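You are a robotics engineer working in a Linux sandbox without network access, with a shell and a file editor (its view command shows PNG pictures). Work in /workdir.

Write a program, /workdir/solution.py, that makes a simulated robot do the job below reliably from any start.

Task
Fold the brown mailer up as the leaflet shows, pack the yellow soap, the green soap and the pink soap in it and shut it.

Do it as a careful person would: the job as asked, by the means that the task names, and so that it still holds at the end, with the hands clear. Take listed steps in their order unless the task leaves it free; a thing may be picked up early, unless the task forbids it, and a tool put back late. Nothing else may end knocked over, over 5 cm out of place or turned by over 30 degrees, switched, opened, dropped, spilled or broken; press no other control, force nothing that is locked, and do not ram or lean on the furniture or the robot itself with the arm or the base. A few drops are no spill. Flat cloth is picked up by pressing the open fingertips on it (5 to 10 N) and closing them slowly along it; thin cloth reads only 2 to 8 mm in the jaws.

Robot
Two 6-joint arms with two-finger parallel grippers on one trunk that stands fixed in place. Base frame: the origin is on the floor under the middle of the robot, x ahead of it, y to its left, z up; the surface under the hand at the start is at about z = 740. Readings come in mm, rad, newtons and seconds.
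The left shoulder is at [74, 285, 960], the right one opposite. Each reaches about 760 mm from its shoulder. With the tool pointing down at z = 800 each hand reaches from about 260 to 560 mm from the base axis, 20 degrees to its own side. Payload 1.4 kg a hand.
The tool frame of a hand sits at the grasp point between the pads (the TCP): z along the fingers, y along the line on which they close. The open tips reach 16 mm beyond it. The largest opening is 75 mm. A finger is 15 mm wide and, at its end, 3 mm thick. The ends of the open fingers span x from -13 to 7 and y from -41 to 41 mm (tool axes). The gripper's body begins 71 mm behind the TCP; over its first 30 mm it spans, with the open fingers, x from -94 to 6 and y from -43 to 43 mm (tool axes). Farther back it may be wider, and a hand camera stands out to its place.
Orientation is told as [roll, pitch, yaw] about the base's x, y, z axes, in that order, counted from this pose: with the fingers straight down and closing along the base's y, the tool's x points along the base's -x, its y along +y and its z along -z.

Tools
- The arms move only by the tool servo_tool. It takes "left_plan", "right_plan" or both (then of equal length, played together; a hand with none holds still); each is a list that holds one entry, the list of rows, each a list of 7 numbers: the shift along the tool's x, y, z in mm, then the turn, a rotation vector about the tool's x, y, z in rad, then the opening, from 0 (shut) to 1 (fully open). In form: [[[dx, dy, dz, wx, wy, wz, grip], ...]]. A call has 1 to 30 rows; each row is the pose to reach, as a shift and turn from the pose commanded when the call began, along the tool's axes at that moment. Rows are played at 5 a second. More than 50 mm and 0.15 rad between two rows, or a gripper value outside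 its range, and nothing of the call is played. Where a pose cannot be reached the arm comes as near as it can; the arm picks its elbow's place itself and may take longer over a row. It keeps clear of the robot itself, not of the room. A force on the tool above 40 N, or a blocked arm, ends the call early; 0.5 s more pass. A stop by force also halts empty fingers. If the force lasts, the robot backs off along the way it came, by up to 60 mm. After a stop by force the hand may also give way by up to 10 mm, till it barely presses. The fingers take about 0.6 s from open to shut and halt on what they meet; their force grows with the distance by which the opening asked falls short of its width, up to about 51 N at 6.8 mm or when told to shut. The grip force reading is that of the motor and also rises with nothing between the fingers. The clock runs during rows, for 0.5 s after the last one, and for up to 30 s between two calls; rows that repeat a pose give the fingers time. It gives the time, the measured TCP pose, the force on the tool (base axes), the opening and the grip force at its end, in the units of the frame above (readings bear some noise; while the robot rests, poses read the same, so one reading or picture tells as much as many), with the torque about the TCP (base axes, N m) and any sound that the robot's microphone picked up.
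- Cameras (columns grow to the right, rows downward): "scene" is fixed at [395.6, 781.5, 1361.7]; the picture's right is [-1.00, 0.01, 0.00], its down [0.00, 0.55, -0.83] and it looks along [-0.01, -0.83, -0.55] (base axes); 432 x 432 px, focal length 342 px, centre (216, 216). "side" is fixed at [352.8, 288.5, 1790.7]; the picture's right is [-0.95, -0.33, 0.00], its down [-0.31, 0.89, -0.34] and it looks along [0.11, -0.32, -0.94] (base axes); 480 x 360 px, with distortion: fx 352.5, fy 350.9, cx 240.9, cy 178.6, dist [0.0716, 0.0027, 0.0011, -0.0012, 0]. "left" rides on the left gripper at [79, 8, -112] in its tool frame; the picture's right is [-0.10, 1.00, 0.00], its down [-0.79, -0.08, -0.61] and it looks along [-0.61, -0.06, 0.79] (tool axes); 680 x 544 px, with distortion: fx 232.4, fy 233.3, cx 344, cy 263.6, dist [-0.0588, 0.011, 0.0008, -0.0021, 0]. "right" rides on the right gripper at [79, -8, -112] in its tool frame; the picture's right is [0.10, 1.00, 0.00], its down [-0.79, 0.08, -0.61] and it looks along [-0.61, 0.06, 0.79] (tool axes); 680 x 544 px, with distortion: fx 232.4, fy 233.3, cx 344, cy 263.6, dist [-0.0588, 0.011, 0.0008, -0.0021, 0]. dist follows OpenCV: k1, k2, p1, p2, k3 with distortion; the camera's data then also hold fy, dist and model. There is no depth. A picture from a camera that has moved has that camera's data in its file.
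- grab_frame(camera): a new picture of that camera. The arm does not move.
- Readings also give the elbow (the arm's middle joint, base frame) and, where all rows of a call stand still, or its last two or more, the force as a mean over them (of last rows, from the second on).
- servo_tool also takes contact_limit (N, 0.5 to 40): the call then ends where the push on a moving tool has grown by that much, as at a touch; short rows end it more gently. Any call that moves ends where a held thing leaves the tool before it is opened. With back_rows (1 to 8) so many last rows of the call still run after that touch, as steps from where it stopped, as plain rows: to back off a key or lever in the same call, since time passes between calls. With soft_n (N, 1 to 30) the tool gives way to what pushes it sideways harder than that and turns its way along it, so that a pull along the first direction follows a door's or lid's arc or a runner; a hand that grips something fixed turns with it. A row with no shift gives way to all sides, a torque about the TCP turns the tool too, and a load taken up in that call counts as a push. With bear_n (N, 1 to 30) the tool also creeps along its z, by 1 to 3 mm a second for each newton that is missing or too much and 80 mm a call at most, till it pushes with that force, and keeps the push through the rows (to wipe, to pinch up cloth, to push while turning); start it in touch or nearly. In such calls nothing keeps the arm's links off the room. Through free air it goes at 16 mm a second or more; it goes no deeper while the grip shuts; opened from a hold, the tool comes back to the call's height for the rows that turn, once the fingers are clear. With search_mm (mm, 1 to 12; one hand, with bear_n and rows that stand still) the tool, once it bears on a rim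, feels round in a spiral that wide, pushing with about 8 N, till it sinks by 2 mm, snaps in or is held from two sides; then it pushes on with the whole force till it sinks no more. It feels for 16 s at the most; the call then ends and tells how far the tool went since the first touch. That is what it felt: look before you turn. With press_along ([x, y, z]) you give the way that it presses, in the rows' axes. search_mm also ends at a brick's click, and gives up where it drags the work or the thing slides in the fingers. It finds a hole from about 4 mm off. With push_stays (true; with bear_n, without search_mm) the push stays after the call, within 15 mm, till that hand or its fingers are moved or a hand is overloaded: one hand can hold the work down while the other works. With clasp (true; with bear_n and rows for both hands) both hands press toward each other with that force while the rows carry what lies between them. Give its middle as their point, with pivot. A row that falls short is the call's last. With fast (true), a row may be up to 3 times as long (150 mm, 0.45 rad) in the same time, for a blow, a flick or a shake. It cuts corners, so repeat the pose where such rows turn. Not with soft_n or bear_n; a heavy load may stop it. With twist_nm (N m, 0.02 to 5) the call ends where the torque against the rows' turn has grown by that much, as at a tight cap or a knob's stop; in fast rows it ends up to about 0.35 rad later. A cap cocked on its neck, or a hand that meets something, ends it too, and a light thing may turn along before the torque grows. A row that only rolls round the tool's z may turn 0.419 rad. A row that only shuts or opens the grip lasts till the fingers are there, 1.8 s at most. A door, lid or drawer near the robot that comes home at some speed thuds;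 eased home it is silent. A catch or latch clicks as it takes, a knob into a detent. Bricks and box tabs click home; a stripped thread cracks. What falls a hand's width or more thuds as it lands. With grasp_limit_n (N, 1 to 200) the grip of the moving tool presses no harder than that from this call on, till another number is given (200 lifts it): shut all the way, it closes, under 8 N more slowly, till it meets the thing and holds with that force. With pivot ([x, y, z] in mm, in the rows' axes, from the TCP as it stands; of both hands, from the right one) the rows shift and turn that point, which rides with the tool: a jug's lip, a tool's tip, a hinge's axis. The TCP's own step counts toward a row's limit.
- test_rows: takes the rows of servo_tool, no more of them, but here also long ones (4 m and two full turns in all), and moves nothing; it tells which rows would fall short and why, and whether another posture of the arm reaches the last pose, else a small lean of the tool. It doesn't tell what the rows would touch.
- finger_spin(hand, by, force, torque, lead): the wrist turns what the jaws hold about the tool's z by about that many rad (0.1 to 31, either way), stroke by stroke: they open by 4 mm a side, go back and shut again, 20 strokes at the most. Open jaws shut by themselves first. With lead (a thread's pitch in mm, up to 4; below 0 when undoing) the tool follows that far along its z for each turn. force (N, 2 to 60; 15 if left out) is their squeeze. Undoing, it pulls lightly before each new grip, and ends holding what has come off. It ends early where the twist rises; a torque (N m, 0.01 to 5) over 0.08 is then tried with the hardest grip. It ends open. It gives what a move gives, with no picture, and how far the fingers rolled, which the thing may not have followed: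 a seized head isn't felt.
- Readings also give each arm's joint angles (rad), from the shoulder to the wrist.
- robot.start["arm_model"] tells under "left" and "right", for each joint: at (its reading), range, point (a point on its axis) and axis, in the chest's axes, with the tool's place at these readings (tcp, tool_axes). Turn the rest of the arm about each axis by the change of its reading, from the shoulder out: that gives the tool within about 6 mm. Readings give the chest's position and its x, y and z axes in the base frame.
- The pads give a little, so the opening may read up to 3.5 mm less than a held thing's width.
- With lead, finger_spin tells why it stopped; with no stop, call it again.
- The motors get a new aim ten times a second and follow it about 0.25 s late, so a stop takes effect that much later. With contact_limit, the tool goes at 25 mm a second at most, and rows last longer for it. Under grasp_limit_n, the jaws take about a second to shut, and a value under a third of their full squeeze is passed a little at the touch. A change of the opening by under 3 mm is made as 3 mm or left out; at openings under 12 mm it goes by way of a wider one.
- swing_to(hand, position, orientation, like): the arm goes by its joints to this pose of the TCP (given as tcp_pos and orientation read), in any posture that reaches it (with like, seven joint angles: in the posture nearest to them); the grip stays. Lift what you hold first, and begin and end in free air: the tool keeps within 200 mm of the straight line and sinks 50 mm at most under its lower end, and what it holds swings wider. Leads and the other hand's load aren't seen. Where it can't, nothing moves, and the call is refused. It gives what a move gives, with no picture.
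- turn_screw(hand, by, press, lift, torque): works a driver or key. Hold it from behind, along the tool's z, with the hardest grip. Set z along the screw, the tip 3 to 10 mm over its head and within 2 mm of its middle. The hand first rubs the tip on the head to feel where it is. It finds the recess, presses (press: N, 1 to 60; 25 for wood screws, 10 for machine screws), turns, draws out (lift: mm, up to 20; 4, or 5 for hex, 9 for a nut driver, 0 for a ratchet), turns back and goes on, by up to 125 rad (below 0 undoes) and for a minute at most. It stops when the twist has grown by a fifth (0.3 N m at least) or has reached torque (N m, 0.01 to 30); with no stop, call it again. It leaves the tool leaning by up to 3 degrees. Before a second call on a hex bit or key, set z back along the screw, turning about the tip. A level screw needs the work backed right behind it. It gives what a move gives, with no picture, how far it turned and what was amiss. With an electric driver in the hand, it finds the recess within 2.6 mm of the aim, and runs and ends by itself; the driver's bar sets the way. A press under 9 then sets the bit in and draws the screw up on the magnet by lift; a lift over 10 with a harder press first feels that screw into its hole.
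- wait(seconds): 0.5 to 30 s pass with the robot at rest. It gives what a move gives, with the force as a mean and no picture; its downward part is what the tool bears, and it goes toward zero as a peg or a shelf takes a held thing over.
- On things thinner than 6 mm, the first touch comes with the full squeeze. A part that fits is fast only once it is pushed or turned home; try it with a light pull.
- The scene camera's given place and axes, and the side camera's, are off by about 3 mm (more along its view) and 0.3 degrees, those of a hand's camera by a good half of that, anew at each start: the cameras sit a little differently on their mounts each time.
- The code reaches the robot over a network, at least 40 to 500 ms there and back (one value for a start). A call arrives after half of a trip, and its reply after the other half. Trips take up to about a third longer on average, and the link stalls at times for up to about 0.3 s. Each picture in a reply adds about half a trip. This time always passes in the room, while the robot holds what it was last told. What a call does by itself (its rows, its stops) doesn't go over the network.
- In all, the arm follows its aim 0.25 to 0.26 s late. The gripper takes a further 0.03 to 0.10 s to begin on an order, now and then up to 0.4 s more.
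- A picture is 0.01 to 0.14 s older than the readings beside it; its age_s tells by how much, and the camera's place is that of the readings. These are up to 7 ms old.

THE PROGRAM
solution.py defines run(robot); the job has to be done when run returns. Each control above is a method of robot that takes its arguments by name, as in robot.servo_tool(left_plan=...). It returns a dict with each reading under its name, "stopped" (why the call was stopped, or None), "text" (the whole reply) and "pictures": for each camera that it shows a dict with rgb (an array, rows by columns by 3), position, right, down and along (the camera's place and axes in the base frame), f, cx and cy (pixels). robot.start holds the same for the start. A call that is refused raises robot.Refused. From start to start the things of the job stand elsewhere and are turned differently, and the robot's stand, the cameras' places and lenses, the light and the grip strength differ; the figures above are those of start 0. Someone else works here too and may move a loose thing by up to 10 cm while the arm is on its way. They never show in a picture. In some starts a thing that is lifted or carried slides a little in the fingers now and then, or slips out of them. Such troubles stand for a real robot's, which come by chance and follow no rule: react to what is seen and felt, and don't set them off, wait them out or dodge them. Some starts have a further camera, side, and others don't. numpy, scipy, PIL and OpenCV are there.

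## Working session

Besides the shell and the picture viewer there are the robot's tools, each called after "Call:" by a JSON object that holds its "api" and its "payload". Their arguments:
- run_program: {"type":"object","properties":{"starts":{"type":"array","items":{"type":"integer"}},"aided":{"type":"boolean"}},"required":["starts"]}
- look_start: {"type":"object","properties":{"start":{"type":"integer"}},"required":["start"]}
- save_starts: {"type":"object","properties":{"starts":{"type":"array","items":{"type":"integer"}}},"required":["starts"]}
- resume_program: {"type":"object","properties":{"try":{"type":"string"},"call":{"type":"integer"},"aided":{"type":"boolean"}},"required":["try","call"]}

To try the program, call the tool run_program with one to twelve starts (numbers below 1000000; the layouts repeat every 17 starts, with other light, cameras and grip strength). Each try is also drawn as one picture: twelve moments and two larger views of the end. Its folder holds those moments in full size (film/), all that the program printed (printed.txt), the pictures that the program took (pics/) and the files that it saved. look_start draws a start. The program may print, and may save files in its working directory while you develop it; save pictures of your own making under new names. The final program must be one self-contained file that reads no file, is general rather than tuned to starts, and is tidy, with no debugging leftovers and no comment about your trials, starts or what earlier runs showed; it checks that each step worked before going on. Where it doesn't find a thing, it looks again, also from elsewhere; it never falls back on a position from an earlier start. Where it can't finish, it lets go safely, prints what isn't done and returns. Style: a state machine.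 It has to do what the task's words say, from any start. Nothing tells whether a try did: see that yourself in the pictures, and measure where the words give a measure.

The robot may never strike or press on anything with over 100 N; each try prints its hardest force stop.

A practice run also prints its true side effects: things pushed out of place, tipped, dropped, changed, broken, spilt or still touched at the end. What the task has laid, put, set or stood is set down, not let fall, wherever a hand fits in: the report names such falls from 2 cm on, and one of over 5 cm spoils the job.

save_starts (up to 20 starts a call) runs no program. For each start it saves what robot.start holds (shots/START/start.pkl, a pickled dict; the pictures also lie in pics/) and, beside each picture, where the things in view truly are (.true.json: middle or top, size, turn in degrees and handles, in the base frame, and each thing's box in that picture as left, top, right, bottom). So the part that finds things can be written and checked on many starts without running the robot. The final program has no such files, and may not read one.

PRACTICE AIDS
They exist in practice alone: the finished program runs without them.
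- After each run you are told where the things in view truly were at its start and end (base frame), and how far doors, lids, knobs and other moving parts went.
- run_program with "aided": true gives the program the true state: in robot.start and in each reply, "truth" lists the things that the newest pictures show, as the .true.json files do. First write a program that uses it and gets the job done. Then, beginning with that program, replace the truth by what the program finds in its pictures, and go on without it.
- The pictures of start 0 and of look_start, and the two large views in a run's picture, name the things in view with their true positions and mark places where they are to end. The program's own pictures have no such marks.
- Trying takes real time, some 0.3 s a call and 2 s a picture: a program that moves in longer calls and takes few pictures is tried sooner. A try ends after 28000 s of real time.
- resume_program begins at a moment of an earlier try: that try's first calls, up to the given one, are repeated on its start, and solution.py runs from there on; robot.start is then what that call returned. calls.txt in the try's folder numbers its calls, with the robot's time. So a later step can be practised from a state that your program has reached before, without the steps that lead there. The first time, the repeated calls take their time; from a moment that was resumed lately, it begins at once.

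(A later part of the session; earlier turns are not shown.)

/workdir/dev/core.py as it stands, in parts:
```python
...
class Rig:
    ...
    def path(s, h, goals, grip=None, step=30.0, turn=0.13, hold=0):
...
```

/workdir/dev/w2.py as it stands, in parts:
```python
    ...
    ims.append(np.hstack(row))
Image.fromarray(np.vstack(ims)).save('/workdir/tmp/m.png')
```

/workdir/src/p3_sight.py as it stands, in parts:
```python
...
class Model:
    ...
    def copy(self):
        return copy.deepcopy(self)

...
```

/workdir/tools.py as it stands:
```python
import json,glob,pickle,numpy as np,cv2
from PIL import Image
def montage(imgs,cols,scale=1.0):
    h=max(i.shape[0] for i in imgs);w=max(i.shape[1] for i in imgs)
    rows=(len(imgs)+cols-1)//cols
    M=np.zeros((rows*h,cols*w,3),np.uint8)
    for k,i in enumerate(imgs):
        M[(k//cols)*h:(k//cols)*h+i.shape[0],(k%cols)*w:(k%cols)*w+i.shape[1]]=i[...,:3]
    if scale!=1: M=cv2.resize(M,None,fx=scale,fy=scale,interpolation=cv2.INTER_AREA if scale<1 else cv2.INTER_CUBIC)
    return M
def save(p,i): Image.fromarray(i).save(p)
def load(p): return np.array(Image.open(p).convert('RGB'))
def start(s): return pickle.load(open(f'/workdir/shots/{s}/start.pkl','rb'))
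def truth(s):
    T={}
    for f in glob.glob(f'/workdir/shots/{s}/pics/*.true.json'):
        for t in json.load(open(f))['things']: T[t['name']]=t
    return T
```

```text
truly, at the end (base frame, mm): brown mailer middle [368.0, -32.0, 741.0], turned -85.0 degrees; yellow soap middle [381.0, 25.0, 751.0], turned -85.0 degrees; pink soap middle [386.0, -30.0, 751.0], turned -85.0 degrees; brown mailer left wall top middle [361.0, 63.0, 805.0], turned to 79.2 degrees (shut 90.0, open 0.0); brown mailer right wall top middle [376.0, -127.0, 805.0], turned to 81.6 degrees (shut 90.0, open 0.0); brown mailer left lid wing middle [363.0, 56.0, 779.0], turned to 89.1 degrees (shut 90.0, open 0.0); brown mailer left outer wall middle [361.0, 67.0, 773.0], turned to 89.7 degrees (shut 90.0, open 0.0); brown mailer left inner wall middle [361.0, 59.0, 775.0], turned to 100.0 degrees (shut 90.0, open 0.0); brown mailer right lid wing middle [377.0, -119.0, 779.0], turned to 89.1 degrees (shut 90.0, open 0.0); brown mailer right outer wall middle [376.0, -130.0, 773.0], turned to 89.6 degrees (shut 90.0, open 0.0); brown mailer right inner wall middle [376.0, -123.0, 775.0], turned to 97.7 degrees (shut 90.0, open 0.0); brown mailer lid middle [369.0, -32.0, 802.0], turned to 91.5 degrees (shut 90.0, open 0.0); brown mailer front wall middle [317.0, -36.0, 773.0], turned to 89.2 degrees (shut 90.0, open 0.0); brown mailer tuck flap middle [320.0, -36.0, 772.0], turned to 88.1 degrees (shut 90.0, open 0.0); brown mailer back wall middle [419.0, -28.0, 773.0], turned to 91.2 degrees (shut 90.0, open 0.0); mailer leaflet middle [715.0, 72.0, 873.0], turned -103.0 degrees
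truly, parts that move: brown mailer right inner wall turns from 90 (shut) to 0 (open) degrees: -0 at the start, -0 to 109.5 on the way, 97.7 at the end; brown mailer left outer wall turns from 90 (shut) to 0 (open) degrees: -0 at the start, -0 to 90.6 on the way, 89.7 at the end; brown mailer right wall top turns from 90 (shut) to 0 (open) degrees: -0 at the start, -0 to 82 on the way, 81.6 at the end; brown mailer left wall top turns from 90 (shut) to 0 (open) degrees: -0 at the start, -0 to 80.5 on the way, 79.2 at the end; brown mailer right outer wall turns from 90 (shut) to 0 (open) degrees: -0 at the start, -0 to 90.4 on the way, 89.6 at the end; brown mailer left back ear turns from 90 (shut) to 0 (open) degrees: 0 at the start, 0 to 158.8 on the way, 89.5 at the end; brown mailer left front ear turns from 90 (shut) to 0 (open) degrees: -0 at the start, -27.7 to 158.9 on the way, 89.5 at the end; brown mailer left inner wall turns from 90 (shut) to 0 (open) degrees: -0 at the start, -0 to 110.3 on the way, 100 at the end
The mailer is folded, packed and shut.

start 1042: the program ran to its end; ended at 836 s after 450 calls; force stops 0; side effects: none; picture: runs/123_start1042/film.png
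truly, at the start (base frame, mm): brown mailer middle [263.0, -22.0, 741.0], turned -121.0 degrees; yellow soap middle [278.0, 307.0, 748.0], turned -88.0 degrees; brown mailer inside top [267.0, -24.0, 743.0], turned -121.0 degrees; green soap middle [280.0, -385.0, 748.0], turned -86.0 degrees; pink soap middle [427.0, -366.0, 748.0], turned -97.0 degrees; brown mailer left outer wall middle [330.0, 90.0, 741.0], turned to -0.0 degrees (shut 90.0, open 0.0); brown mailer left front ear middle [254.0, 121.0, 741.0], turned to -0.0 degrees (shut 90.0, open 0.0); brown mailer front wall middle [192.0, 21.0, 741.0], turned to 0.0 degrees (shut 90.0, open 0.0); brown mailer left wall top middle [348.0, 120.0, 741.0], turned to -0.0 degrees (shut 90.0, open 0.0); brown mailer left back ear middle [394.0, 38.0, 741.0], turned to 0.0 degrees (shut 90.0, open 0.0); brown mailer back wall middle [335.0, -64.0, 741.0], turned to -0.0 degrees (shut 90.0, open 0.0); brown mailer left inner wall middle [365.0, 149.0, 741.0], turned to -0.0 degrees (shut 90.0, open 0.0); brown mailer right front ear middle [133.0, -81.0, 741.0], turned to -0.0 degrees (shut 90.0, open 0.0); brown mailer right outer wall middle [197.0, -133.0, 741.0], turned to -0.0 degrees (shut 90.0, open 0.0); brown mailer left lid wing middle [461.0, -11.0, 741.0], turned to 0.0 degrees (shut 90.0, open 0.0); brown mailer lid middle [405.0, -106.0, 741.0], turned to -0.0 degrees (shut 90.0, open 0.0)
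truly, at the end (base frame, mm): brown mailer middle [371.0, -23.0, 741.0], turned -89.0 degrees; yellow soap middle [387.0, 31.0, 751.0], turned -89.0 degrees; brown mailer inside top [375.0, -23.0, 743.0], turned -89.0 degrees; green soap middle [389.0, -80.0, 751.0], turned -88.0 degrees; pink soap middle [389.0, -25.0, 751.0], turned -89.0 degrees; brown mailer left wall top middle [369.0, 72.0, 805.0], turned to 80.9 degrees (shut 90.0, open 0.0); brown mailer right wall top middle [373.0, -118.0, 805.0], turned to 83.6 degrees (shut 90.0, open 0.0); brown mailer left lid wing middle [371.0, 64.0, 779.0], turned to 89.1 degrees (shut 90.0, open 0.0); brown mailer left outer wall middle [369.0, 75.0, 773.0], turned to 89.6 degrees (shut 90.0, open 0.0); brown mailer left inner wall middle [369.0, 68.0, 775.0], turned to 98.4 degrees (shut 90.0, open 0.0); brown mailer right lid wing middle [374.0, -110.0, 779.0], turned to 89.1 degrees (shut 90.0, open 0.0); brown mailer right outer wall middle [373.0, -122.0, 773.0], turned to 89.6 degrees (shut 90.0, open 0.0); brown mailer right inner wall middle [373.0, -115.0, 775.0], turned to 95.7 degrees (shut 90.0, open 0.0); brown mailer lid middle [371.0, -23.0, 802.0], turned to 91.5 degrees (shut 90.0, open 0.0); brown mailer front wall middle [319.0, -24.0, 773.0], turned to 89.2 degrees (shut 90.0, open 0.0); brown mailer tuck flap middle [322.0, -24.0, 772.0], turned to 88.1 degrees (shut 90.0, open 0.0)
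truly, parts that move: brown mailer left outer wall turns from 90 (shut) to 0 (open) degrees: -0 at the start, -0 to 90.5 on the way, 89.6 at the end; brown mailer left front ear turns from 90 (shut) to 0 (open) degrees: -0 at the start, -27.3 to 156 on the way, 89.5 at the end; brown mailer front wall turns from 90 (shut) to 0 (open) degrees: 0 at the start, 0 to 146.3 on the way, 89.2 at the end; brown mailer left wall top turns from 90 (shut) to 0 (open) degrees: -0 at the start, -0.1 to 81.9 on the way, 80.9 at the end; brown mailer left back ear turns from 90 (shut) to 0 (open) degrees: 0 at the start, 0 to 160 on the way, 89.5 at the end; brown mailer back wall turns from 90 (shut) to 0 (open) degrees: -0 at the start, -0 to 92.7 on the way, 91.2 at the end; brown mailer left inner wall turns from 90 (shut) to 0 (open) degrees: -0 at the start, -0 to 110 on the way, 98.4 at the end; brown mailer right front ear turns from 90 (shut) to 0 (open) degrees: -0 at the start, -27.3 to 161.4 on the way, 89.5 at the end
The mailer is folded, packed and shut.

start 1043: the program ran to its end; ended at 838 s after 464 calls; force stops 0; side effects: none; picture: runs/123_start1043/film.png
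truly, at the start (base frame, mm): brown mailer middle [323.0, 9.0, 741.0], turned -113.0 degrees; yellow soap middle [280.0, 376.0, 748.0], turned -111.0 degrees; brown mailer inside top [326.0, 8.0, 743.0], turned -113.0 degrees; green soap middle [330.0, -333.0, 748.0], turned -97.0 degrees; pink soap middle [418.0, -302.0, 748.0], turned -96.0 degrees; brown mailer right back ear middle [353.0, -131.0, 741.0], turned to 0.0 degrees (shut 90.0, open 0.0); brown mailer left outer wall middle [373.0, 129.0, 741.0], turned to -0.0 degrees (shut 90.0, open 0.0); brown mailer left front ear middle [293.0, 149.0, 741.0], turned to -0.0 degrees (shut 90.0, open 0.0); brown mailer front wall middle [246.0, 41.0, 741.0], turned to 0.0 degrees (shut 90.0, open 0.0); brown mailer right lid wing middle [432.0, -155.0, 741.0], turned to 0.0 degrees (shut 90.0, open 0.0); brown mailer left wall top middle [386.0, 162.0, 741.0], turned to -0.0 degrees (shut 90.0, open 0.0); brown mailer right wall top middle [260.0, -143.0, 741.0], turned to -0.0 degrees (shut 90.0, open 0.0); brown mailer right inner wall middle [247.0, -174.0, 741.0], turned to -0.0 degrees (shut 90.0, open 0.0); brown mailer right outer wall middle [273.0, -111.0, 741.0], turned to -0.0 degrees (shut 90.0, open 0.0); brown mailer left back ear middle [443.0, 87.0, 741.0], turned to 0.0 degrees (shut 90.0, open 0.0); brown mailer back wall middle [400.0, -23.0, 741.0], turned to -0.0 degrees (shut 90.0, open 0.0)
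truly, at the end (base frame, mm): brown mailer middle [385.0, 15.0, 741.0], turned -88.0 degrees; yellow soap middle [401.0, 69.0, 751.0], turned -88.0 degrees; brown mailer inside top [389.0, 15.0, 743.0], turned -88.0 degrees; green soap middle [404.0, -40.0, 751.0], turned -88.0 degrees; pink soap middle [403.0, 14.0, 751.0], turned -88.0 degrees; brown mailer left wall top middle [382.0, 110.0, 805.0], turned to 79.9 degrees (shut 90.0, open 0.0); brown mailer right wall top middle [388.0, -80.0, 805.0], turned to 79.8 degrees (shut 90.0, open 0.0); brown mailer left lid wing middle [384.0, 103.0, 779.0], turned to 89.1 degrees (shut 90.0, open 0.0); brown mailer left outer wall middle [382.0, 114.0, 773.0], turned to 89.6 degrees (shut 90.0, open 0.0); brown mailer left inner wall middle [382.0, 106.0, 775.0], turned to 99.3 degrees (shut 90.0, open 0.0); brown mailer right lid wing middle [390.0, -72.0, 779.0], turned to 89.1 degrees (shut 90.0, open 0.0); brown mailer right outer wall middle [388.0, -83.0, 773.0], turned to 89.6 degrees (shut 90.0, open 0.0); brown mailer right inner wall middle [388.0, -76.0, 775.0], turned to 99.5 degrees (shut 90.0, open 0.0); brown mailer lid middle [385.0, 15.0, 802.0], turned to 91.5 degrees (shut 90.0, open 0.0); brown mailer front wall middle [333.0, 13.0, 773.0], turned to 89.2 degrees (shut 90.0, open 0.0); brown mailer tuck flap middle [336.0, 14.0, 772.0], turned to 88.1 degrees (shut 90.0, open 0.0)
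truly, parts that move: brown mailer right back ear turns from 90 (shut) to 0 (open) degrees: 0 at the start, 0 to 157.9 on the way, 89.5 at the end; brown mailer left outer wall turns from 90 (shut) to 0 (open) degrees: -0 at the start, -0 to 90.4 on the way, 89.6 at the end; brown mailer left front ear turns from 90 (shut) to 0 (open) degrees: -0 at the start, -38.4 to 162.5 on the way, 89.5 at the end; brown mailer front wall turns from 90 (shut) to 0 (open) degrees: 0 at the start, 0 to 149.6 on the way, 89.2 at the end; brown mailer right lid wing turns from 90 (shut) to 0 (open) degrees: 0 at the start, -1.2 to 119.4 on the way, 89.1 at the end; brown mailer left wall top turns from 90 (shut) to 0 (open) degrees: -0 at the start, -0 to 80.3 on the way, 79.9 at the end; brown mailer right wall top turns from 90 (shut) to 0 (open) degrees: -0 at the start, -0 to 81.2 on the way, 79.8 at the end; brown mailer right inner wall turns from 90 (shut) to 0 (open) degrees: -0 at the start, -0 to 110.3 on the way, 99.5 at the end
Trouble in MOVE_SOAP: stopped in row 4 (right hand): the held thing left the tool; the commanded pose is now the measured one
The mailer is folded, packed and shut.

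start 1044: the program ran to its end; ended at 804 s after 436 calls; force stops 0; side effects: none; picture: runs/123_start1044/film.png
truly, at the start (base frame, mm): brown mailer middle [463.0, 63.0, 741.0], turned -137.0 degrees; yellow soap middle [442.0, 397.0, 748.0], turned -126.0 degrees; brown mailer inside top [466.0, 60.0, 743.0], turned -137.0 degrees; green soap middle [432.0, -247.0, 748.0], turned -78.0 degrees; pink soap middle [572.0, -284.0, 748.0], turned -69.0 degrees; brown mailer right inner wall middle [318.0, -73.0, 741.0], turned to -0.0 degrees (shut 90.0, open 0.0); brown mailer right wall top middle [343.0, -50.0, 741.0], turned to -0.0 degrees (shut 90.0, open 0.0); brown mailer right back ear middle [433.0, -77.0, 741.0], turned to 0.0 degrees (shut 90.0, open 0.0); brown mailer front wall middle [407.0, 123.0, 741.0], turned to 0.0 degrees (shut 90.0, open 0.0); brown mailer right lid wing middle [495.0, -132.0, 741.0], turned to 0.0 degrees (shut 90.0, open 0.0); brown mailer right outer wall middle [368.0, -26.0, 741.0], turned to -0.0 degrees (shut 90.0, open 0.0); brown mailer right front ear middle [322.0, 42.0, 741.0], turned to -0.0 degrees (shut 90.0, open 0.0); brown mailer left front ear middle [493.0, 203.0, 741.0], turned to -0.0 degrees (shut 90.0, open 0.0); brown mailer back wall middle [520.0, 2.0, 741.0], turned to -0.0 degrees (shut 90.0, open 0.0); brown mailer lid middle [576.0, -57.0, 741.0], turned to -0.0 degrees (shut 90.0, open 0.0); brown mailer tuck flap middle [629.0, -114.0, 741.0], turned to -0.0 degrees (shut 90.0, open 0.0)
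truly, at the end (base frame, mm): brown mailer middle [376.0, 17.0, 741.0], turned -90.0 degrees; brown mailer inside top [380.0, 17.0, 743.0], turned -90.0 degrees; pink soap middle [394.0, 15.0, 751.0], turned -90.0 degrees; brown mailer left wall top middle [376.0, 112.0, 805.0], turned to 81.3 degrees (shut 90.0, open 0.0); brown mailer right wall top middle [376.0, -78.0, 805.0], turned to 81.6 degrees (shut 90.0, open 0.0); brown mailer left lid wing middle [377.0, 104.0, 779.0], turned to 89.1 degrees (shut 90.0, open 0.0); brown mailer left outer wall middle [376.0, 115.0, 773.0], turned to 89.6 degrees (shut 90.0, open 0.0); brown mailer left front ear middle [346.0, 112.0, 772.0], turned to 89.5 degrees (shut 90.0, open 0.0); brown mailer left inner wall middle [376.0, 108.0, 775.0], turned to 98.0 degrees (shut 90.0, open 0.0); brown mailer right lid wing middle [378.0, -71.0, 779.0], turned to 89.1 degrees (shut 90.0, open 0.0); brown mailer right outer wall middle [376.0, -82.0, 773.0], turned to 89.6 degrees (shut 90.0, open 0.0); brown mailer right front ear middle [347.0, -78.0, 772.0], turned to 89.5 degrees (shut 90.0, open 0.0); brown mailer right inner wall middle [376.0, -75.0, 775.0], turned to 97.6 degrees (shut 90.0, open 0.0); brown mailer left back ear middle [404.0, 112.0, 771.0], turned to 89.5 degrees (shut 90.0, open 0.0); brown mailer right back ear middle [405.0, -78.0, 771.0], turned to 89.5 degrees (shut 90.0, open 0.0); brown mailer lid middle [376.0, 17.0, 802.0], turned to 91.5 degrees (shut 90.0, open 0.0)
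truly, parts that move: brown mailer right inner wall turns from 90 (shut) to 0 (open) degrees: -0 at the start, -0 to 109.7 on the way, 97.6 at the end; brown mailer right wall top turns from 90 (shut) to 0 (open) degrees: -0 at the start, -0 to 83 on the way, 81.6 at the end; brown mailer right back ear turns from 90 (shut) to 0 (open) degrees: 0 at the start, 0 to 159.4 on the way, 89.5 at the end; brown mailer front wall turns from 90 (shut) to 0 (open) degrees: 0 at the start, 0 to 147.6 on the way, 89.2 at the end; brown mailer right lid wing turns from 90 (shut) to 0 (open) degrees: 0 at the start, -1.5 to 118.6 on the way, 89.1 at the end; brown mailer right outer wall turns from 90 (shut) to 0 (open) degrees: -0 at the start, -0 to 90.6 on the way, 89.6 at the end; brown mailer right front ear turns from 90 (shut) to 0 (open) degrees: -0 at the start, -29.8 to 159.9 on the way, 89.5 at the end; brown mailer left front ear turns from 90 (shut) to 0 (open) degrees: -0 at the start, -29.8 to 159.6 on the way, 89.5 at the end
Trouble in MOVE_SOAP: stopped in row 3 (right hand): the held thing left the tool; the commanded pose is now the measured one
The mailer is folded, packed and shut.

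start 1045: the program ran to its end; ended at 778 s after 417 calls; force stops 0; side effects: none; picture: runs/123_start1045/film.png
truly, at the start (base frame, mm): brown mailer middle [333.0, 6.0, 741.0], turned -102.0 degrees; yellow soap middle [281.0, 279.0, 748.0], turned -118.0 degrees; brown mailer inside top [337.0, 5.0, 743.0], turned -102.0 degrees; green soap middle [352.0, -381.0, 748.0], turned -89.0 degrees; pink soap middle [444.0, -380.0, 748.0], turned -90.0 degrees; brown mailer front wall middle [253.0, 23.0, 741.0], turned to 0.0 degrees (shut 90.0, open 0.0); brown mailer left front ear middle [278.0, 138.0, 741.0], turned to -0.0 degrees (shut 90.0, open 0.0); brown mailer left outer wall middle [361.0, 133.0, 741.0], turned to -0.0 degrees (shut 90.0, open 0.0); brown mailer left wall top middle [368.0, 167.0, 741.0], turned to -0.0 degrees (shut 90.0, open 0.0); brown mailer right front ear middle [229.0, -92.0, 741.0], turned to -0.0 degrees (shut 90.0, open 0.0); brown mailer back wall middle [415.0, -12.0, 741.0], turned to -0.0 degrees (shut 90.0, open 0.0); brown mailer left back ear middle [438.0, 103.0, 741.0], turned to 0.0 degrees (shut 90.0, open 0.0); brown mailer left inner wall middle [375.0, 200.0, 741.0], turned to -0.0 degrees (shut 90.0, open 0.0); brown mailer right inner wall middle [292.0, -189.0, 741.0], turned to -0.0 degrees (shut 90.0, open 0.0); brown mailer right outer wall middle [306.0, -121.0, 741.0], turned to -0.0 degrees (shut 90.0, open 0.0); brown mailer right wall top middle [299.0, -155.0, 741.0], turned to -0.0 degrees (shut 90.0, open 0.0)
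truly, at the end (base frame, mm): brown mailer middle [373.0, -35.0, 741.0], turned -94.0 degrees; brown mailer inside top [377.0, -36.0, 743.0], turned -94.0 degrees; pink soap middle [390.0, -36.0, 751.0], turned -94.0 degrees; brown mailer right wall top middle [366.0, -130.0, 805.0], turned to 83.7 degrees (shut 90.0, open 0.0); brown mailer left wall top middle [381.0, 60.0, 805.0], turned to 88.7 degrees (shut 90.0, open 0.0); brown mailer right lid wing middle [368.0, -123.0, 779.0], turned to 89.1 degrees (shut 90.0, open 0.0); brown mailer right outer wall middle [366.0, -134.0, 773.0], turned to 89.6 degrees (shut 90.0, open 0.0); brown mailer left lid wing middle [382.0, 52.0, 779.0], turned to 89.0 degrees (shut 90.0, open 0.0); brown mailer left outer wall middle [381.0, 63.0, 773.0], turned to 89.6 degrees (shut 90.0, open 0.0); brown mailer right inner wall middle [366.0, -127.0, 775.0], turned to 95.6 degrees (shut 90.0, open 0.0); brown mailer left inner wall middle [381.0, 56.0, 774.0], turned to 90.7 degrees (shut 90.0, open 0.0); brown mailer lid middle [374.0, -35.0, 802.0], turned to 91.5 degrees (shut 90.0, open 0.0); brown mailer front wall middle [322.0, -31.0, 773.0], turned to 89.2 degrees (shut 90.0, open 0.0); brown mailer tuck flap middle [325.0, -32.0, 772.0], turned to 88.1 degrees (shut 90.0, open 0.0); brown mailer back wall middle [424.0, -39.0, 773.0], turned to 91.2 degrees (shut 90.0, open 0.0)
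truly, parts that move: brown mailer front wall turns from 90 (shut) to 0 (open) degrees: 0 at the start, 0 to 150 on the way, 89.2 at the end; brown mailer left front ear turns from 90 (shut) to 0 (open) degrees: -0 at the start, -40.5 to 161.2 on the way, 89.5 at the end; brown mailer left outer wall turns from 90 (shut) to 0 (open) degrees: -0 at the start, -0 to 90.5 on the way, 89.6 at the end; brown mailer left wall top turns from 90 (shut) to 0 (open) degrees: -0 at the start, -0 to 88.7 on the way, 88.7 at the end; brown mailer right front ear turns from 90 (shut) to 0 (open) degrees: -0 at the start, -40.5 to 153.7 on the way, 89.4 at the end; brown mailer back wall turns from 90 (shut) to 0 (open) degrees: -0 at the start, -0 to 92.7 on the way, 91.2 at the end; brown mailer left back ear turns from 90 (shut) to 0 (open) degrees: 0 at the start, 0 to 158.6 on the way, 89.5 at the end; brown mailer left inner wall turns from 90 (shut) to 0 (open) degrees: -0 at the start, -0 to 110.2 on the way, 90.7 at the end
The mailer is folded, packed and shut.
```

```bash
cd /workdir; cp solution.py dev/solution_123.py; ls runs/123_start1044 runs/123_start1044/film; ls runs/123_start1044/pics | tail -40 | tr '\n' ' '; python3 -c "
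from PIL import Image
import glob
for f in sorted(glob.glob('runs/123_start1044/film/*'))[-3:]+['runs/123_start1044/film.png']: print(f,Image.open(f).size)"
```

```text
runs/123_start1044:
calls.txt
film
film.png
pics
printed.txt
solution.py

runs/123_start1044/film:
00_0s.png
01_34s.png
02_81s.png
03_106s.png
04_134s.png
05_192s.png
06_239s.png
07_350s.png
08_435s.png
09_538s.png
10_743s.png
11_804s.png
417_left.json 417_left.png 421_right.json 421_right.png 422_left.json 422_left.png 425_right.json 425_right.png 426_left.json 426_left.png 431_right.json 431_right.png 439_right.json 439_right.png 440_left.json 440_left.png 445_left.json 445_left.png 449_right.json 449_right.png 453_right.json 453_right.png 456_right.json 456_right.png 459_right.json 459_right.png 462_right.json 462_right.png 465_right.json 465_right.png 473_right.json 473_right.png 474_left.json 474_left.png 477_right.json 477_right.png 482_right.json 482_right.png 483_left.json 483_left.png runs/123_start1044/film/09_538s.png (640, 400)
runs/123_start1044/film/10_743s.png (640, 400)
runs/123_start1044/film/11_804s.png (640, 400)
runs/123_start1044/film.png (1280, 1000)
```

View /workdir/runs/123_start1044/film.png

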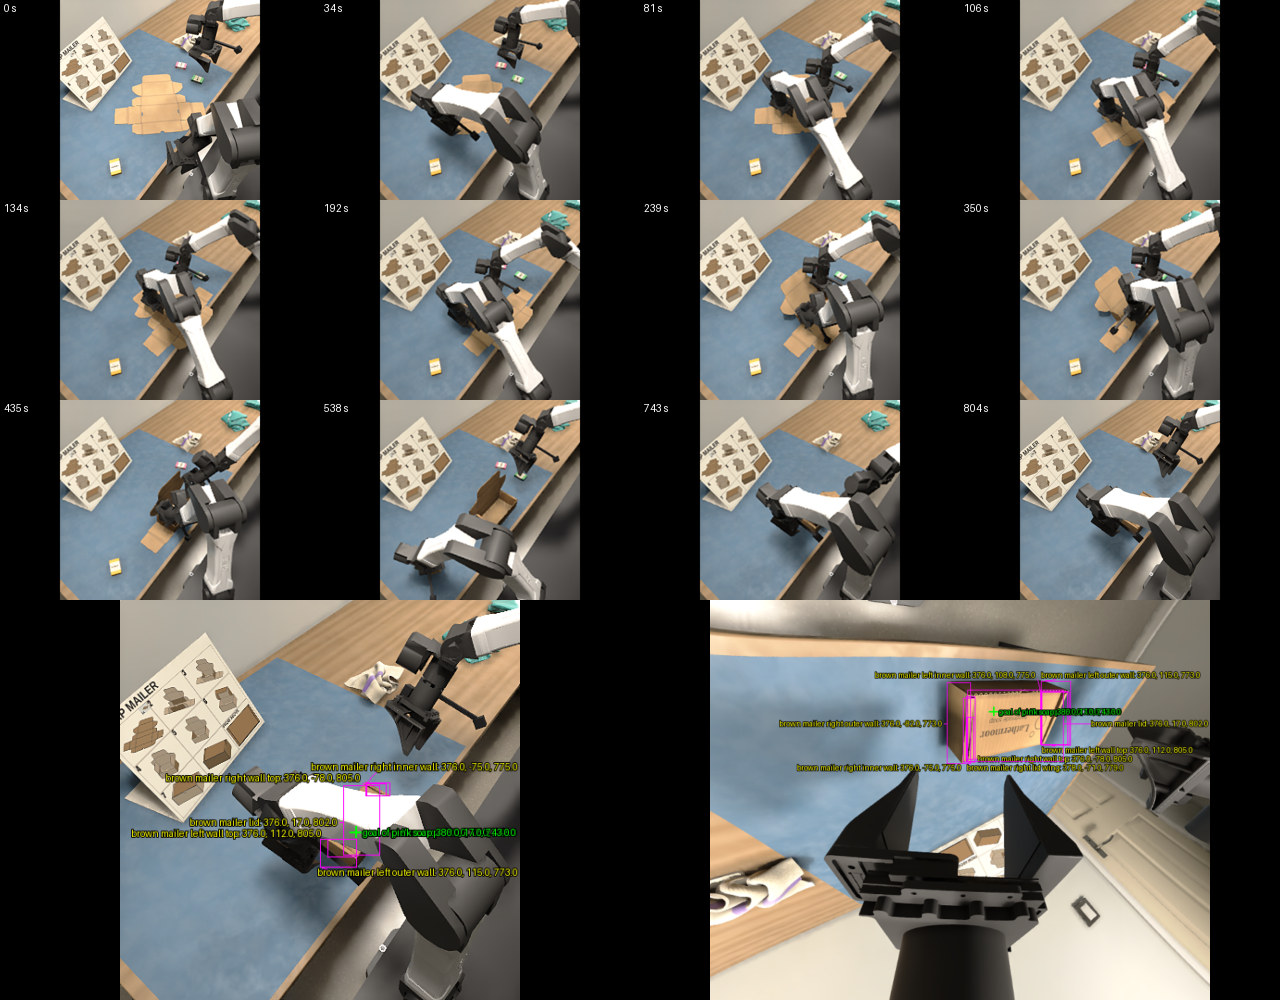

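```bash
cd /workdir; cat > dev/verify.py <<'E'
"""verify.py RUN: for each try, the box after packing and at the end (crops of the right hand's survey pictures)"""
import sys; sys.path.insert(0,'/workdir')
from tools import *
import os
ims=[]
for d in sorted(glob.glob(f'/workdir/runs/{sys.argv[1]}_*')):
    R=sorted(int(os.path.basename(f)[:-10]) for f in glob.glob(d+'/pics/*_right.png'))
    pairs=[n for n in R if os.path.exists(f'{d}/pics/{n+1:03d}_left.png')]
    for n,c in ((pairs[-10],'right'),(pairs[-1]+1,'left'),):
        i=load(f'{d}/pics/{n:03d}_{c}.png'); i=(i[50:270,270:510] if c=='right' else i[50:270,170:410]).copy(); i=cv2.resize(i,None,fx=1.4,fy=1.4); cv2.putText(i,f"{d.split('start')[1]}:{n}",(4,16),0,.6,(255,255,0),2); ims.append(i)
save('/workdir/tmp/m.png',montage(ims,6 if len(ims)>20 else 4))
E
python3 dev/verify.py 123
```

```text
(no output)
```

View /workdir/tmp/m.png

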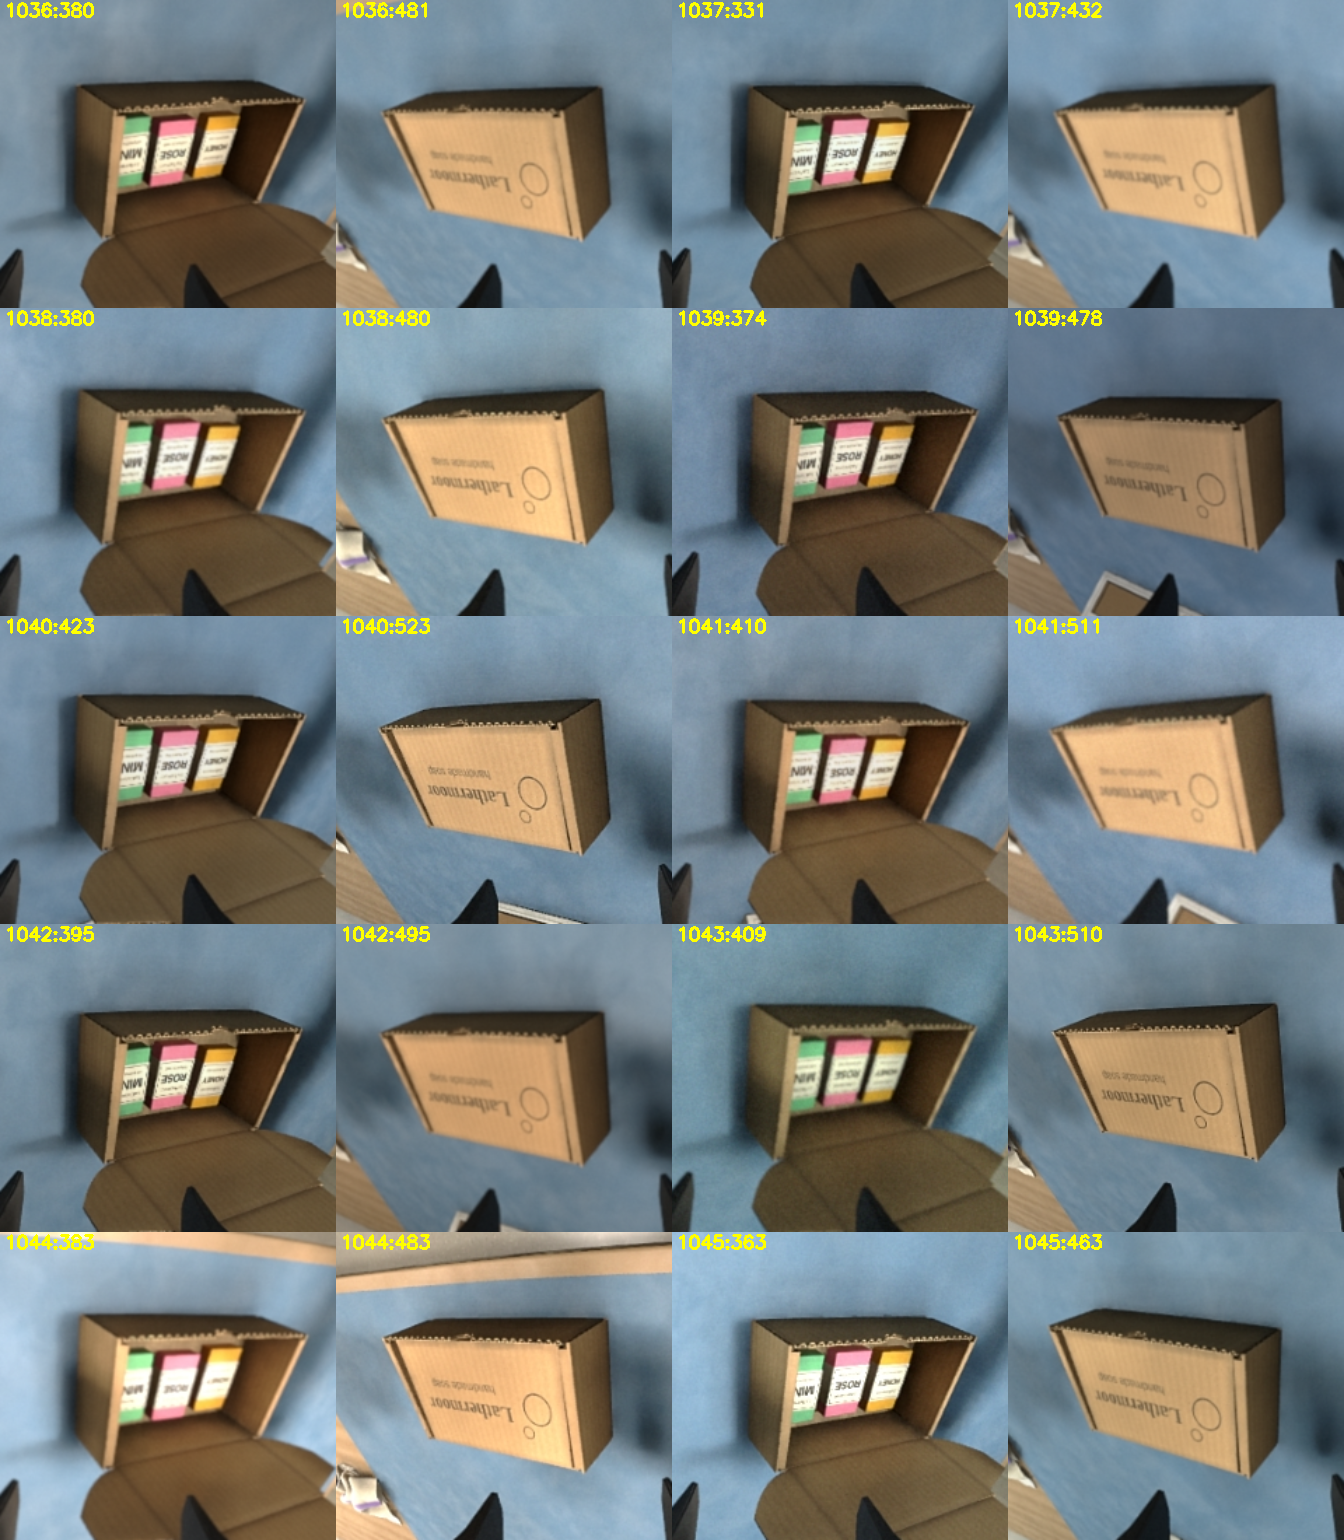

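Call:
{"api": "run_program", "payload": {"starts": [1046,1047,1048,1049,1050,1051,1052,250007,610331,873412]}}

```text
start 1046: the program ran to its end; ended at 708 s after 419 calls; force stops 0; side effects: none; picture: runs/124_start1046/film.png
truly, at the start (base frame, mm): brown mailer middle [350.0, 106.0, 741.0], turned -87.0 degrees; yellow soap middle [371.0, 388.0, 748.0], turned -77.0 degrees; brown mailer inside top [354.0, 106.0, 743.0], turned -87.0 degrees; green soap middle [365.0, -268.0, 748.0], turned -56.0 degrees; pink soap middle [486.0, -237.0, 748.0], turned -101.0 degrees; brown mailer left outer wall middle [343.0, 236.0, 741.0], turned to -0.0 degrees (shut 90.0, open 0.0); brown mailer left wall top middle [341.0, 271.0, 741.0], turned to -0.0 degrees (shut 90.0, open 0.0); brown mailer right inner wall middle [361.0, -92.0, 741.0], turned to -0.0 degrees (shut 90.0, open 0.0); brown mailer left front ear middle [262.0, 219.0, 741.0], turned to -0.0 degrees (shut 90.0, open 0.0); brown mailer right wall top middle [359.0, -59.0, 741.0], turned to -0.0 degrees (shut 90.0, open 0.0); brown mailer left back ear middle [425.0, 228.0, 741.0], turned to 0.0 degrees (shut 90.0, open 0.0); brown mailer left inner wall middle [339.0, 305.0, 741.0], turned to -0.0 degrees (shut 90.0, open 0.0); brown mailer right outer wall middle [357.0, -24.0, 741.0], turned to -0.0 degrees (shut 90.0, open 0.0); brown mailer right front ear middle [275.0, -16.0, 741.0], turned to -0.0 degrees (shut 90.0, open 0.0); brown mailer front wall middle [268.0, 101.0, 741.0], turned to 0.0 degrees (shut 90.0, open 0.0); brown mailer back wall middle [433.0, 111.0, 741.0], turned to -0.0 degrees (shut 90.0, open 0.0)
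truly, at the end (base frame, mm): brown mailer middle [376.0, 14.0, 741.0], turned -86.0 degrees; yellow soap middle [390.0, 70.0, 751.0], turned -86.0 degrees; brown mailer inside top [380.0, 14.0, 743.0], turned -86.0 degrees; pink soap middle [394.0, 14.0, 751.0], turned -86.0 degrees; brown mailer left wall top middle [370.0, 109.0, 805.0], turned to 80.2 degrees (shut 90.0, open 0.0); brown mailer right wall top middle [382.0, -81.0, 805.0], turned to 79.8 degrees (shut 90.0, open 0.0); brown mailer left lid wing middle [372.0, 101.0, 779.0], turned to 89.1 degrees (shut 90.0, open 0.0); brown mailer left outer wall middle [370.0, 112.0, 773.0], turned to 89.6 degrees (shut 90.0, open 0.0); brown mailer left inner wall middle [370.0, 105.0, 775.0], turned to 99.1 degrees (shut 90.0, open 0.0); brown mailer right front ear middle [353.0, -83.0, 772.0], turned to 89.5 degrees (shut 90.0, open 0.0); brown mailer left front ear middle [341.0, 107.0, 772.0], turned to 89.5 degrees (shut 90.0, open 0.0); brown mailer right lid wing middle [383.0, -73.0, 779.0], turned to 89.1 degrees (shut 90.0, open 0.0); brown mailer right outer wall middle [383.0, -84.0, 773.0], turned to 89.6 degrees (shut 90.0, open 0.0); brown mailer right inner wall middle [382.0, -77.0, 775.0], turned to 99.4 degrees (shut 90.0, open 0.0); brown mailer left back ear middle [398.0, 111.0, 771.0], turned to 89.5 degrees (shut 90.0, open 0.0); brown mailer right back ear middle [411.0, -79.0, 771.0], turned to 89.5 degrees (shut 90.0, open 0.0)
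truly, parts that move: brown mailer left outer wall turns from 90 (shut) to 0 (open) degrees: -0 at the start, -0 to 90.4 on the way, 89.6 at the end; brown mailer left wall top turns from 90 (shut) to 0 (open) degrees: -0 at the start, -0 to 80.5 on the way, 80.2 at the end; brown mailer right inner wall turns from 90 (shut) to 0 (open) degrees: -0 at the start, -0 to 110.3 on the way, 99.4 at the end; brown mailer left front ear turns from 90 (shut) to 0 (open) degrees: -0 at the start, -37.1 to 161.2 on the way, 89.5 at the end; brown mailer right wall top turns from 90 (shut) to 0 (open) degrees: -0 at the start, -0 to 81.6 on the way, 79.8 at the end; brown mailer left back ear turns from 90 (shut) to 0 (open) degrees: 0 at the start, 0 to 156.6 on the way, 89.5 at the end; brown mailer left inner wall turns from 90 (shut) to 0 (open) degrees: -0 at the start, -0 to 110.3 on the way, 99.1 at the end; brown mailer right outer wall turns from 90 (shut) to 0 (open) degrees: -0 at the start, -0 to 90.5 on the way, 89.6 at the end
The mailer is folded, packed and shut.

start 1047: the program ran to its end; ended at 650 s after 405 calls; force stops 0; side effects: none; picture: runs/124_start1047/film.png
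truly, at the start (base frame, mm): brown mailer middle [354.0, 63.0, 741.0], turned -87.0 degrees; yellow soap middle [370.0, 353.0, 748.0], turned -60.0 degrees; brown mailer inside top [358.0, 64.0, 743.0], turned -87.0 degrees; green soap middle [343.0, -305.0, 748.0], turned -105.0 degrees; pink soap middle [484.0, -317.0, 748.0], turned -124.0 degrees; brown mailer left outer wall middle [347.0, 193.0, 741.0], turned to -0.0 degrees (shut 90.0, open 0.0); brown mailer left wall top middle [345.0, 228.0, 741.0], turned to -0.0 degrees (shut 90.0, open 0.0); brown mailer right inner wall middle [365.0, -135.0, 741.0], turned to -0.0 degrees (shut 90.0, open 0.0); brown mailer left back ear middle [429.0, 185.0, 741.0], turned to 0.0 degrees (shut 90.0, open 0.0); brown mailer left front ear middle [266.0, 176.0, 741.0], turned to -0.0 degrees (shut 90.0, open 0.0); brown mailer left inner wall middle [344.0, 262.0, 741.0], turned to -0.0 degrees (shut 90.0, open 0.0); brown mailer right wall top middle [363.0, -101.0, 741.0], turned to -0.0 degrees (shut 90.0, open 0.0); brown mailer back wall middle [437.0, 68.0, 741.0], turned to -0.0 degrees (shut 90.0, open 0.0); brown mailer right outer wall middle [361.0, -66.0, 741.0], turned to -0.0 degrees (shut 90.0, open 0.0); brown mailer front wall middle [271.0, 59.0, 741.0], turned to 0.0 degrees (shut 90.0, open 0.0); brown mailer left lid wing middle [512.0, 182.0, 741.0], turned to 0.0 degrees (shut 90.0, open 0.0)
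truly, at the end (base frame, mm): brown mailer middle [385.0, 8.0, 741.0], turned -92.0 degrees; yellow soap middle [403.0, 64.0, 751.0], turned -93.0 degrees; brown mailer inside top [389.0, 8.0, 743.0], turned -92.0 degrees; green soap middle [395.0, -49.0, 751.0], turned -91.0 degrees; pink soap middle [402.0, 4.0, 751.0], turned -92.0 degrees; brown mailer right wall top middle [381.0, -87.0, 805.0], turned to 84.4 degrees (shut 90.0, open 0.0); brown mailer left wall top middle [388.0, 103.0, 805.0], turned to 81.1 degrees (shut 90.0, open 0.0); brown mailer right lid wing middle [383.0, -80.0, 779.0], turned to 89.1 degrees (shut 90.0, open 0.0); brown mailer right outer wall middle [381.0, -91.0, 773.0], turned to 89.6 degrees (shut 90.0, open 0.0); brown mailer left front ear middle [359.0, 104.0, 772.0], turned to 89.5 degrees (shut 90.0, open 0.0); brown mailer left lid wing middle [390.0, 95.0, 779.0], turned to 89.1 degrees (shut 90.0, open 0.0); brown mailer left outer wall middle [389.0, 106.0, 773.0], turned to 89.6 degrees (shut 90.0, open 0.0); brown mailer right inner wall middle [381.0, -83.0, 775.0], turned to 94.9 degrees (shut 90.0, open 0.0); brown mailer right front ear middle [352.0, -86.0, 772.0], turned to 89.4 degrees (shut 90.0, open 0.0); brown mailer left inner wall middle [388.0, 99.0, 775.0], turned to 98.2 degrees (shut 90.0, open 0.0); brown mailer right back ear middle [409.0, -88.0, 771.0], turned to 89.5 degrees (shut 90.0, open 0.0)
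truly, parts that move: brown mailer left outer wall turns from 90 (shut) to 0 (open) degrees: -0 at the start, -0 to 90.4 on the way, 89.6 at the end; brown mailer left wall top turns from 90 (shut) to 0 (open) degrees: -0 at the start, -0 to 83.2 on the way, 81.1 at the end; brown mailer right inner wall turns from 90 (shut) to 0 (open) degrees: -0 at the start, -0 to 110.6 on the way, 94.9 at the end; brown mailer left back ear turns from 90 (shut) to 0 (open) degrees: 0 at the start, 0 to 157.7 on the way, 89.5 at the end; brown mailer left front ear turns from 90 (shut) to 0 (open) degrees: -0 at the start, -36.4 to 160.2 on the way, 89.5 at the end; brown mailer left inner wall turns from 90 (shut) to 0 (open) degrees: -0 at the start, -0 to 110.2 on the way, 98.2 at the end; brown mailer right wall top turns from 90 (shut) to 0 (open) degrees: -0 at the start, -0.1 to 85.4 on the way, 84.4 at the end; brown mailer back wall turns from 90 (shut) to 0 (open) degrees: -0 at the start, -0 to 92.8 on the way, 91.2 at the end
The mailer is folded, packed and shut.

start 1048: the program ran to its end; ended at 700 s after 440 calls; force stops 0; side effects: none; picture: runs/124_start1048/film.png
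truly, at the start (base frame, mm): brown mailer middle [416.0, 53.0, 741.0], turned -83.0 degrees; yellow soap middle [408.0, 406.0, 748.0], turned -82.0 degrees; brown mailer inside top [420.0, 53.0, 743.0], turned -83.0 degrees; green soap middle [389.0, -246.0, 748.0], turned -68.0 degrees; pink soap middle [575.0, -272.0, 748.0], turned -53.0 degrees; brown mailer right inner wall middle [439.0, -145.0, 741.0], turned to -0.0 degrees (shut 90.0, open 0.0); brown mailer right wall top middle [435.0, -111.0, 741.0], turned to -0.0 degrees (shut 90.0, open 0.0); brown mailer right front ear middle [348.0, -73.0, 741.0], turned to -0.0 degrees (shut 90.0, open 0.0); brown mailer right outer wall middle [431.0, -76.0, 741.0], turned to -0.0 degrees (shut 90.0, open 0.0); brown mailer right back ear middle [510.0, -55.0, 741.0], turned to 0.0 degrees (shut 90.0, open 0.0); brown mailer left front ear middle [321.0, 160.0, 741.0], turned to -0.0 degrees (shut 90.0, open 0.0); brown mailer front wall middle [334.0, 43.0, 741.0], turned to 0.0 degrees (shut 90.0, open 0.0); brown mailer left outer wall middle [401.0, 182.0, 741.0], turned to -0.0 degrees (shut 90.0, open 0.0); brown mailer left wall top middle [397.0, 217.0, 741.0], turned to -0.0 degrees (shut 90.0, open 0.0); brown mailer left inner wall middle [393.0, 250.0, 741.0], turned to -0.0 degrees (shut 90.0, open 0.0); brown mailer right lid wing middle [592.0, -38.0, 741.0], turned to 0.0 degrees (shut 90.0, open 0.0)
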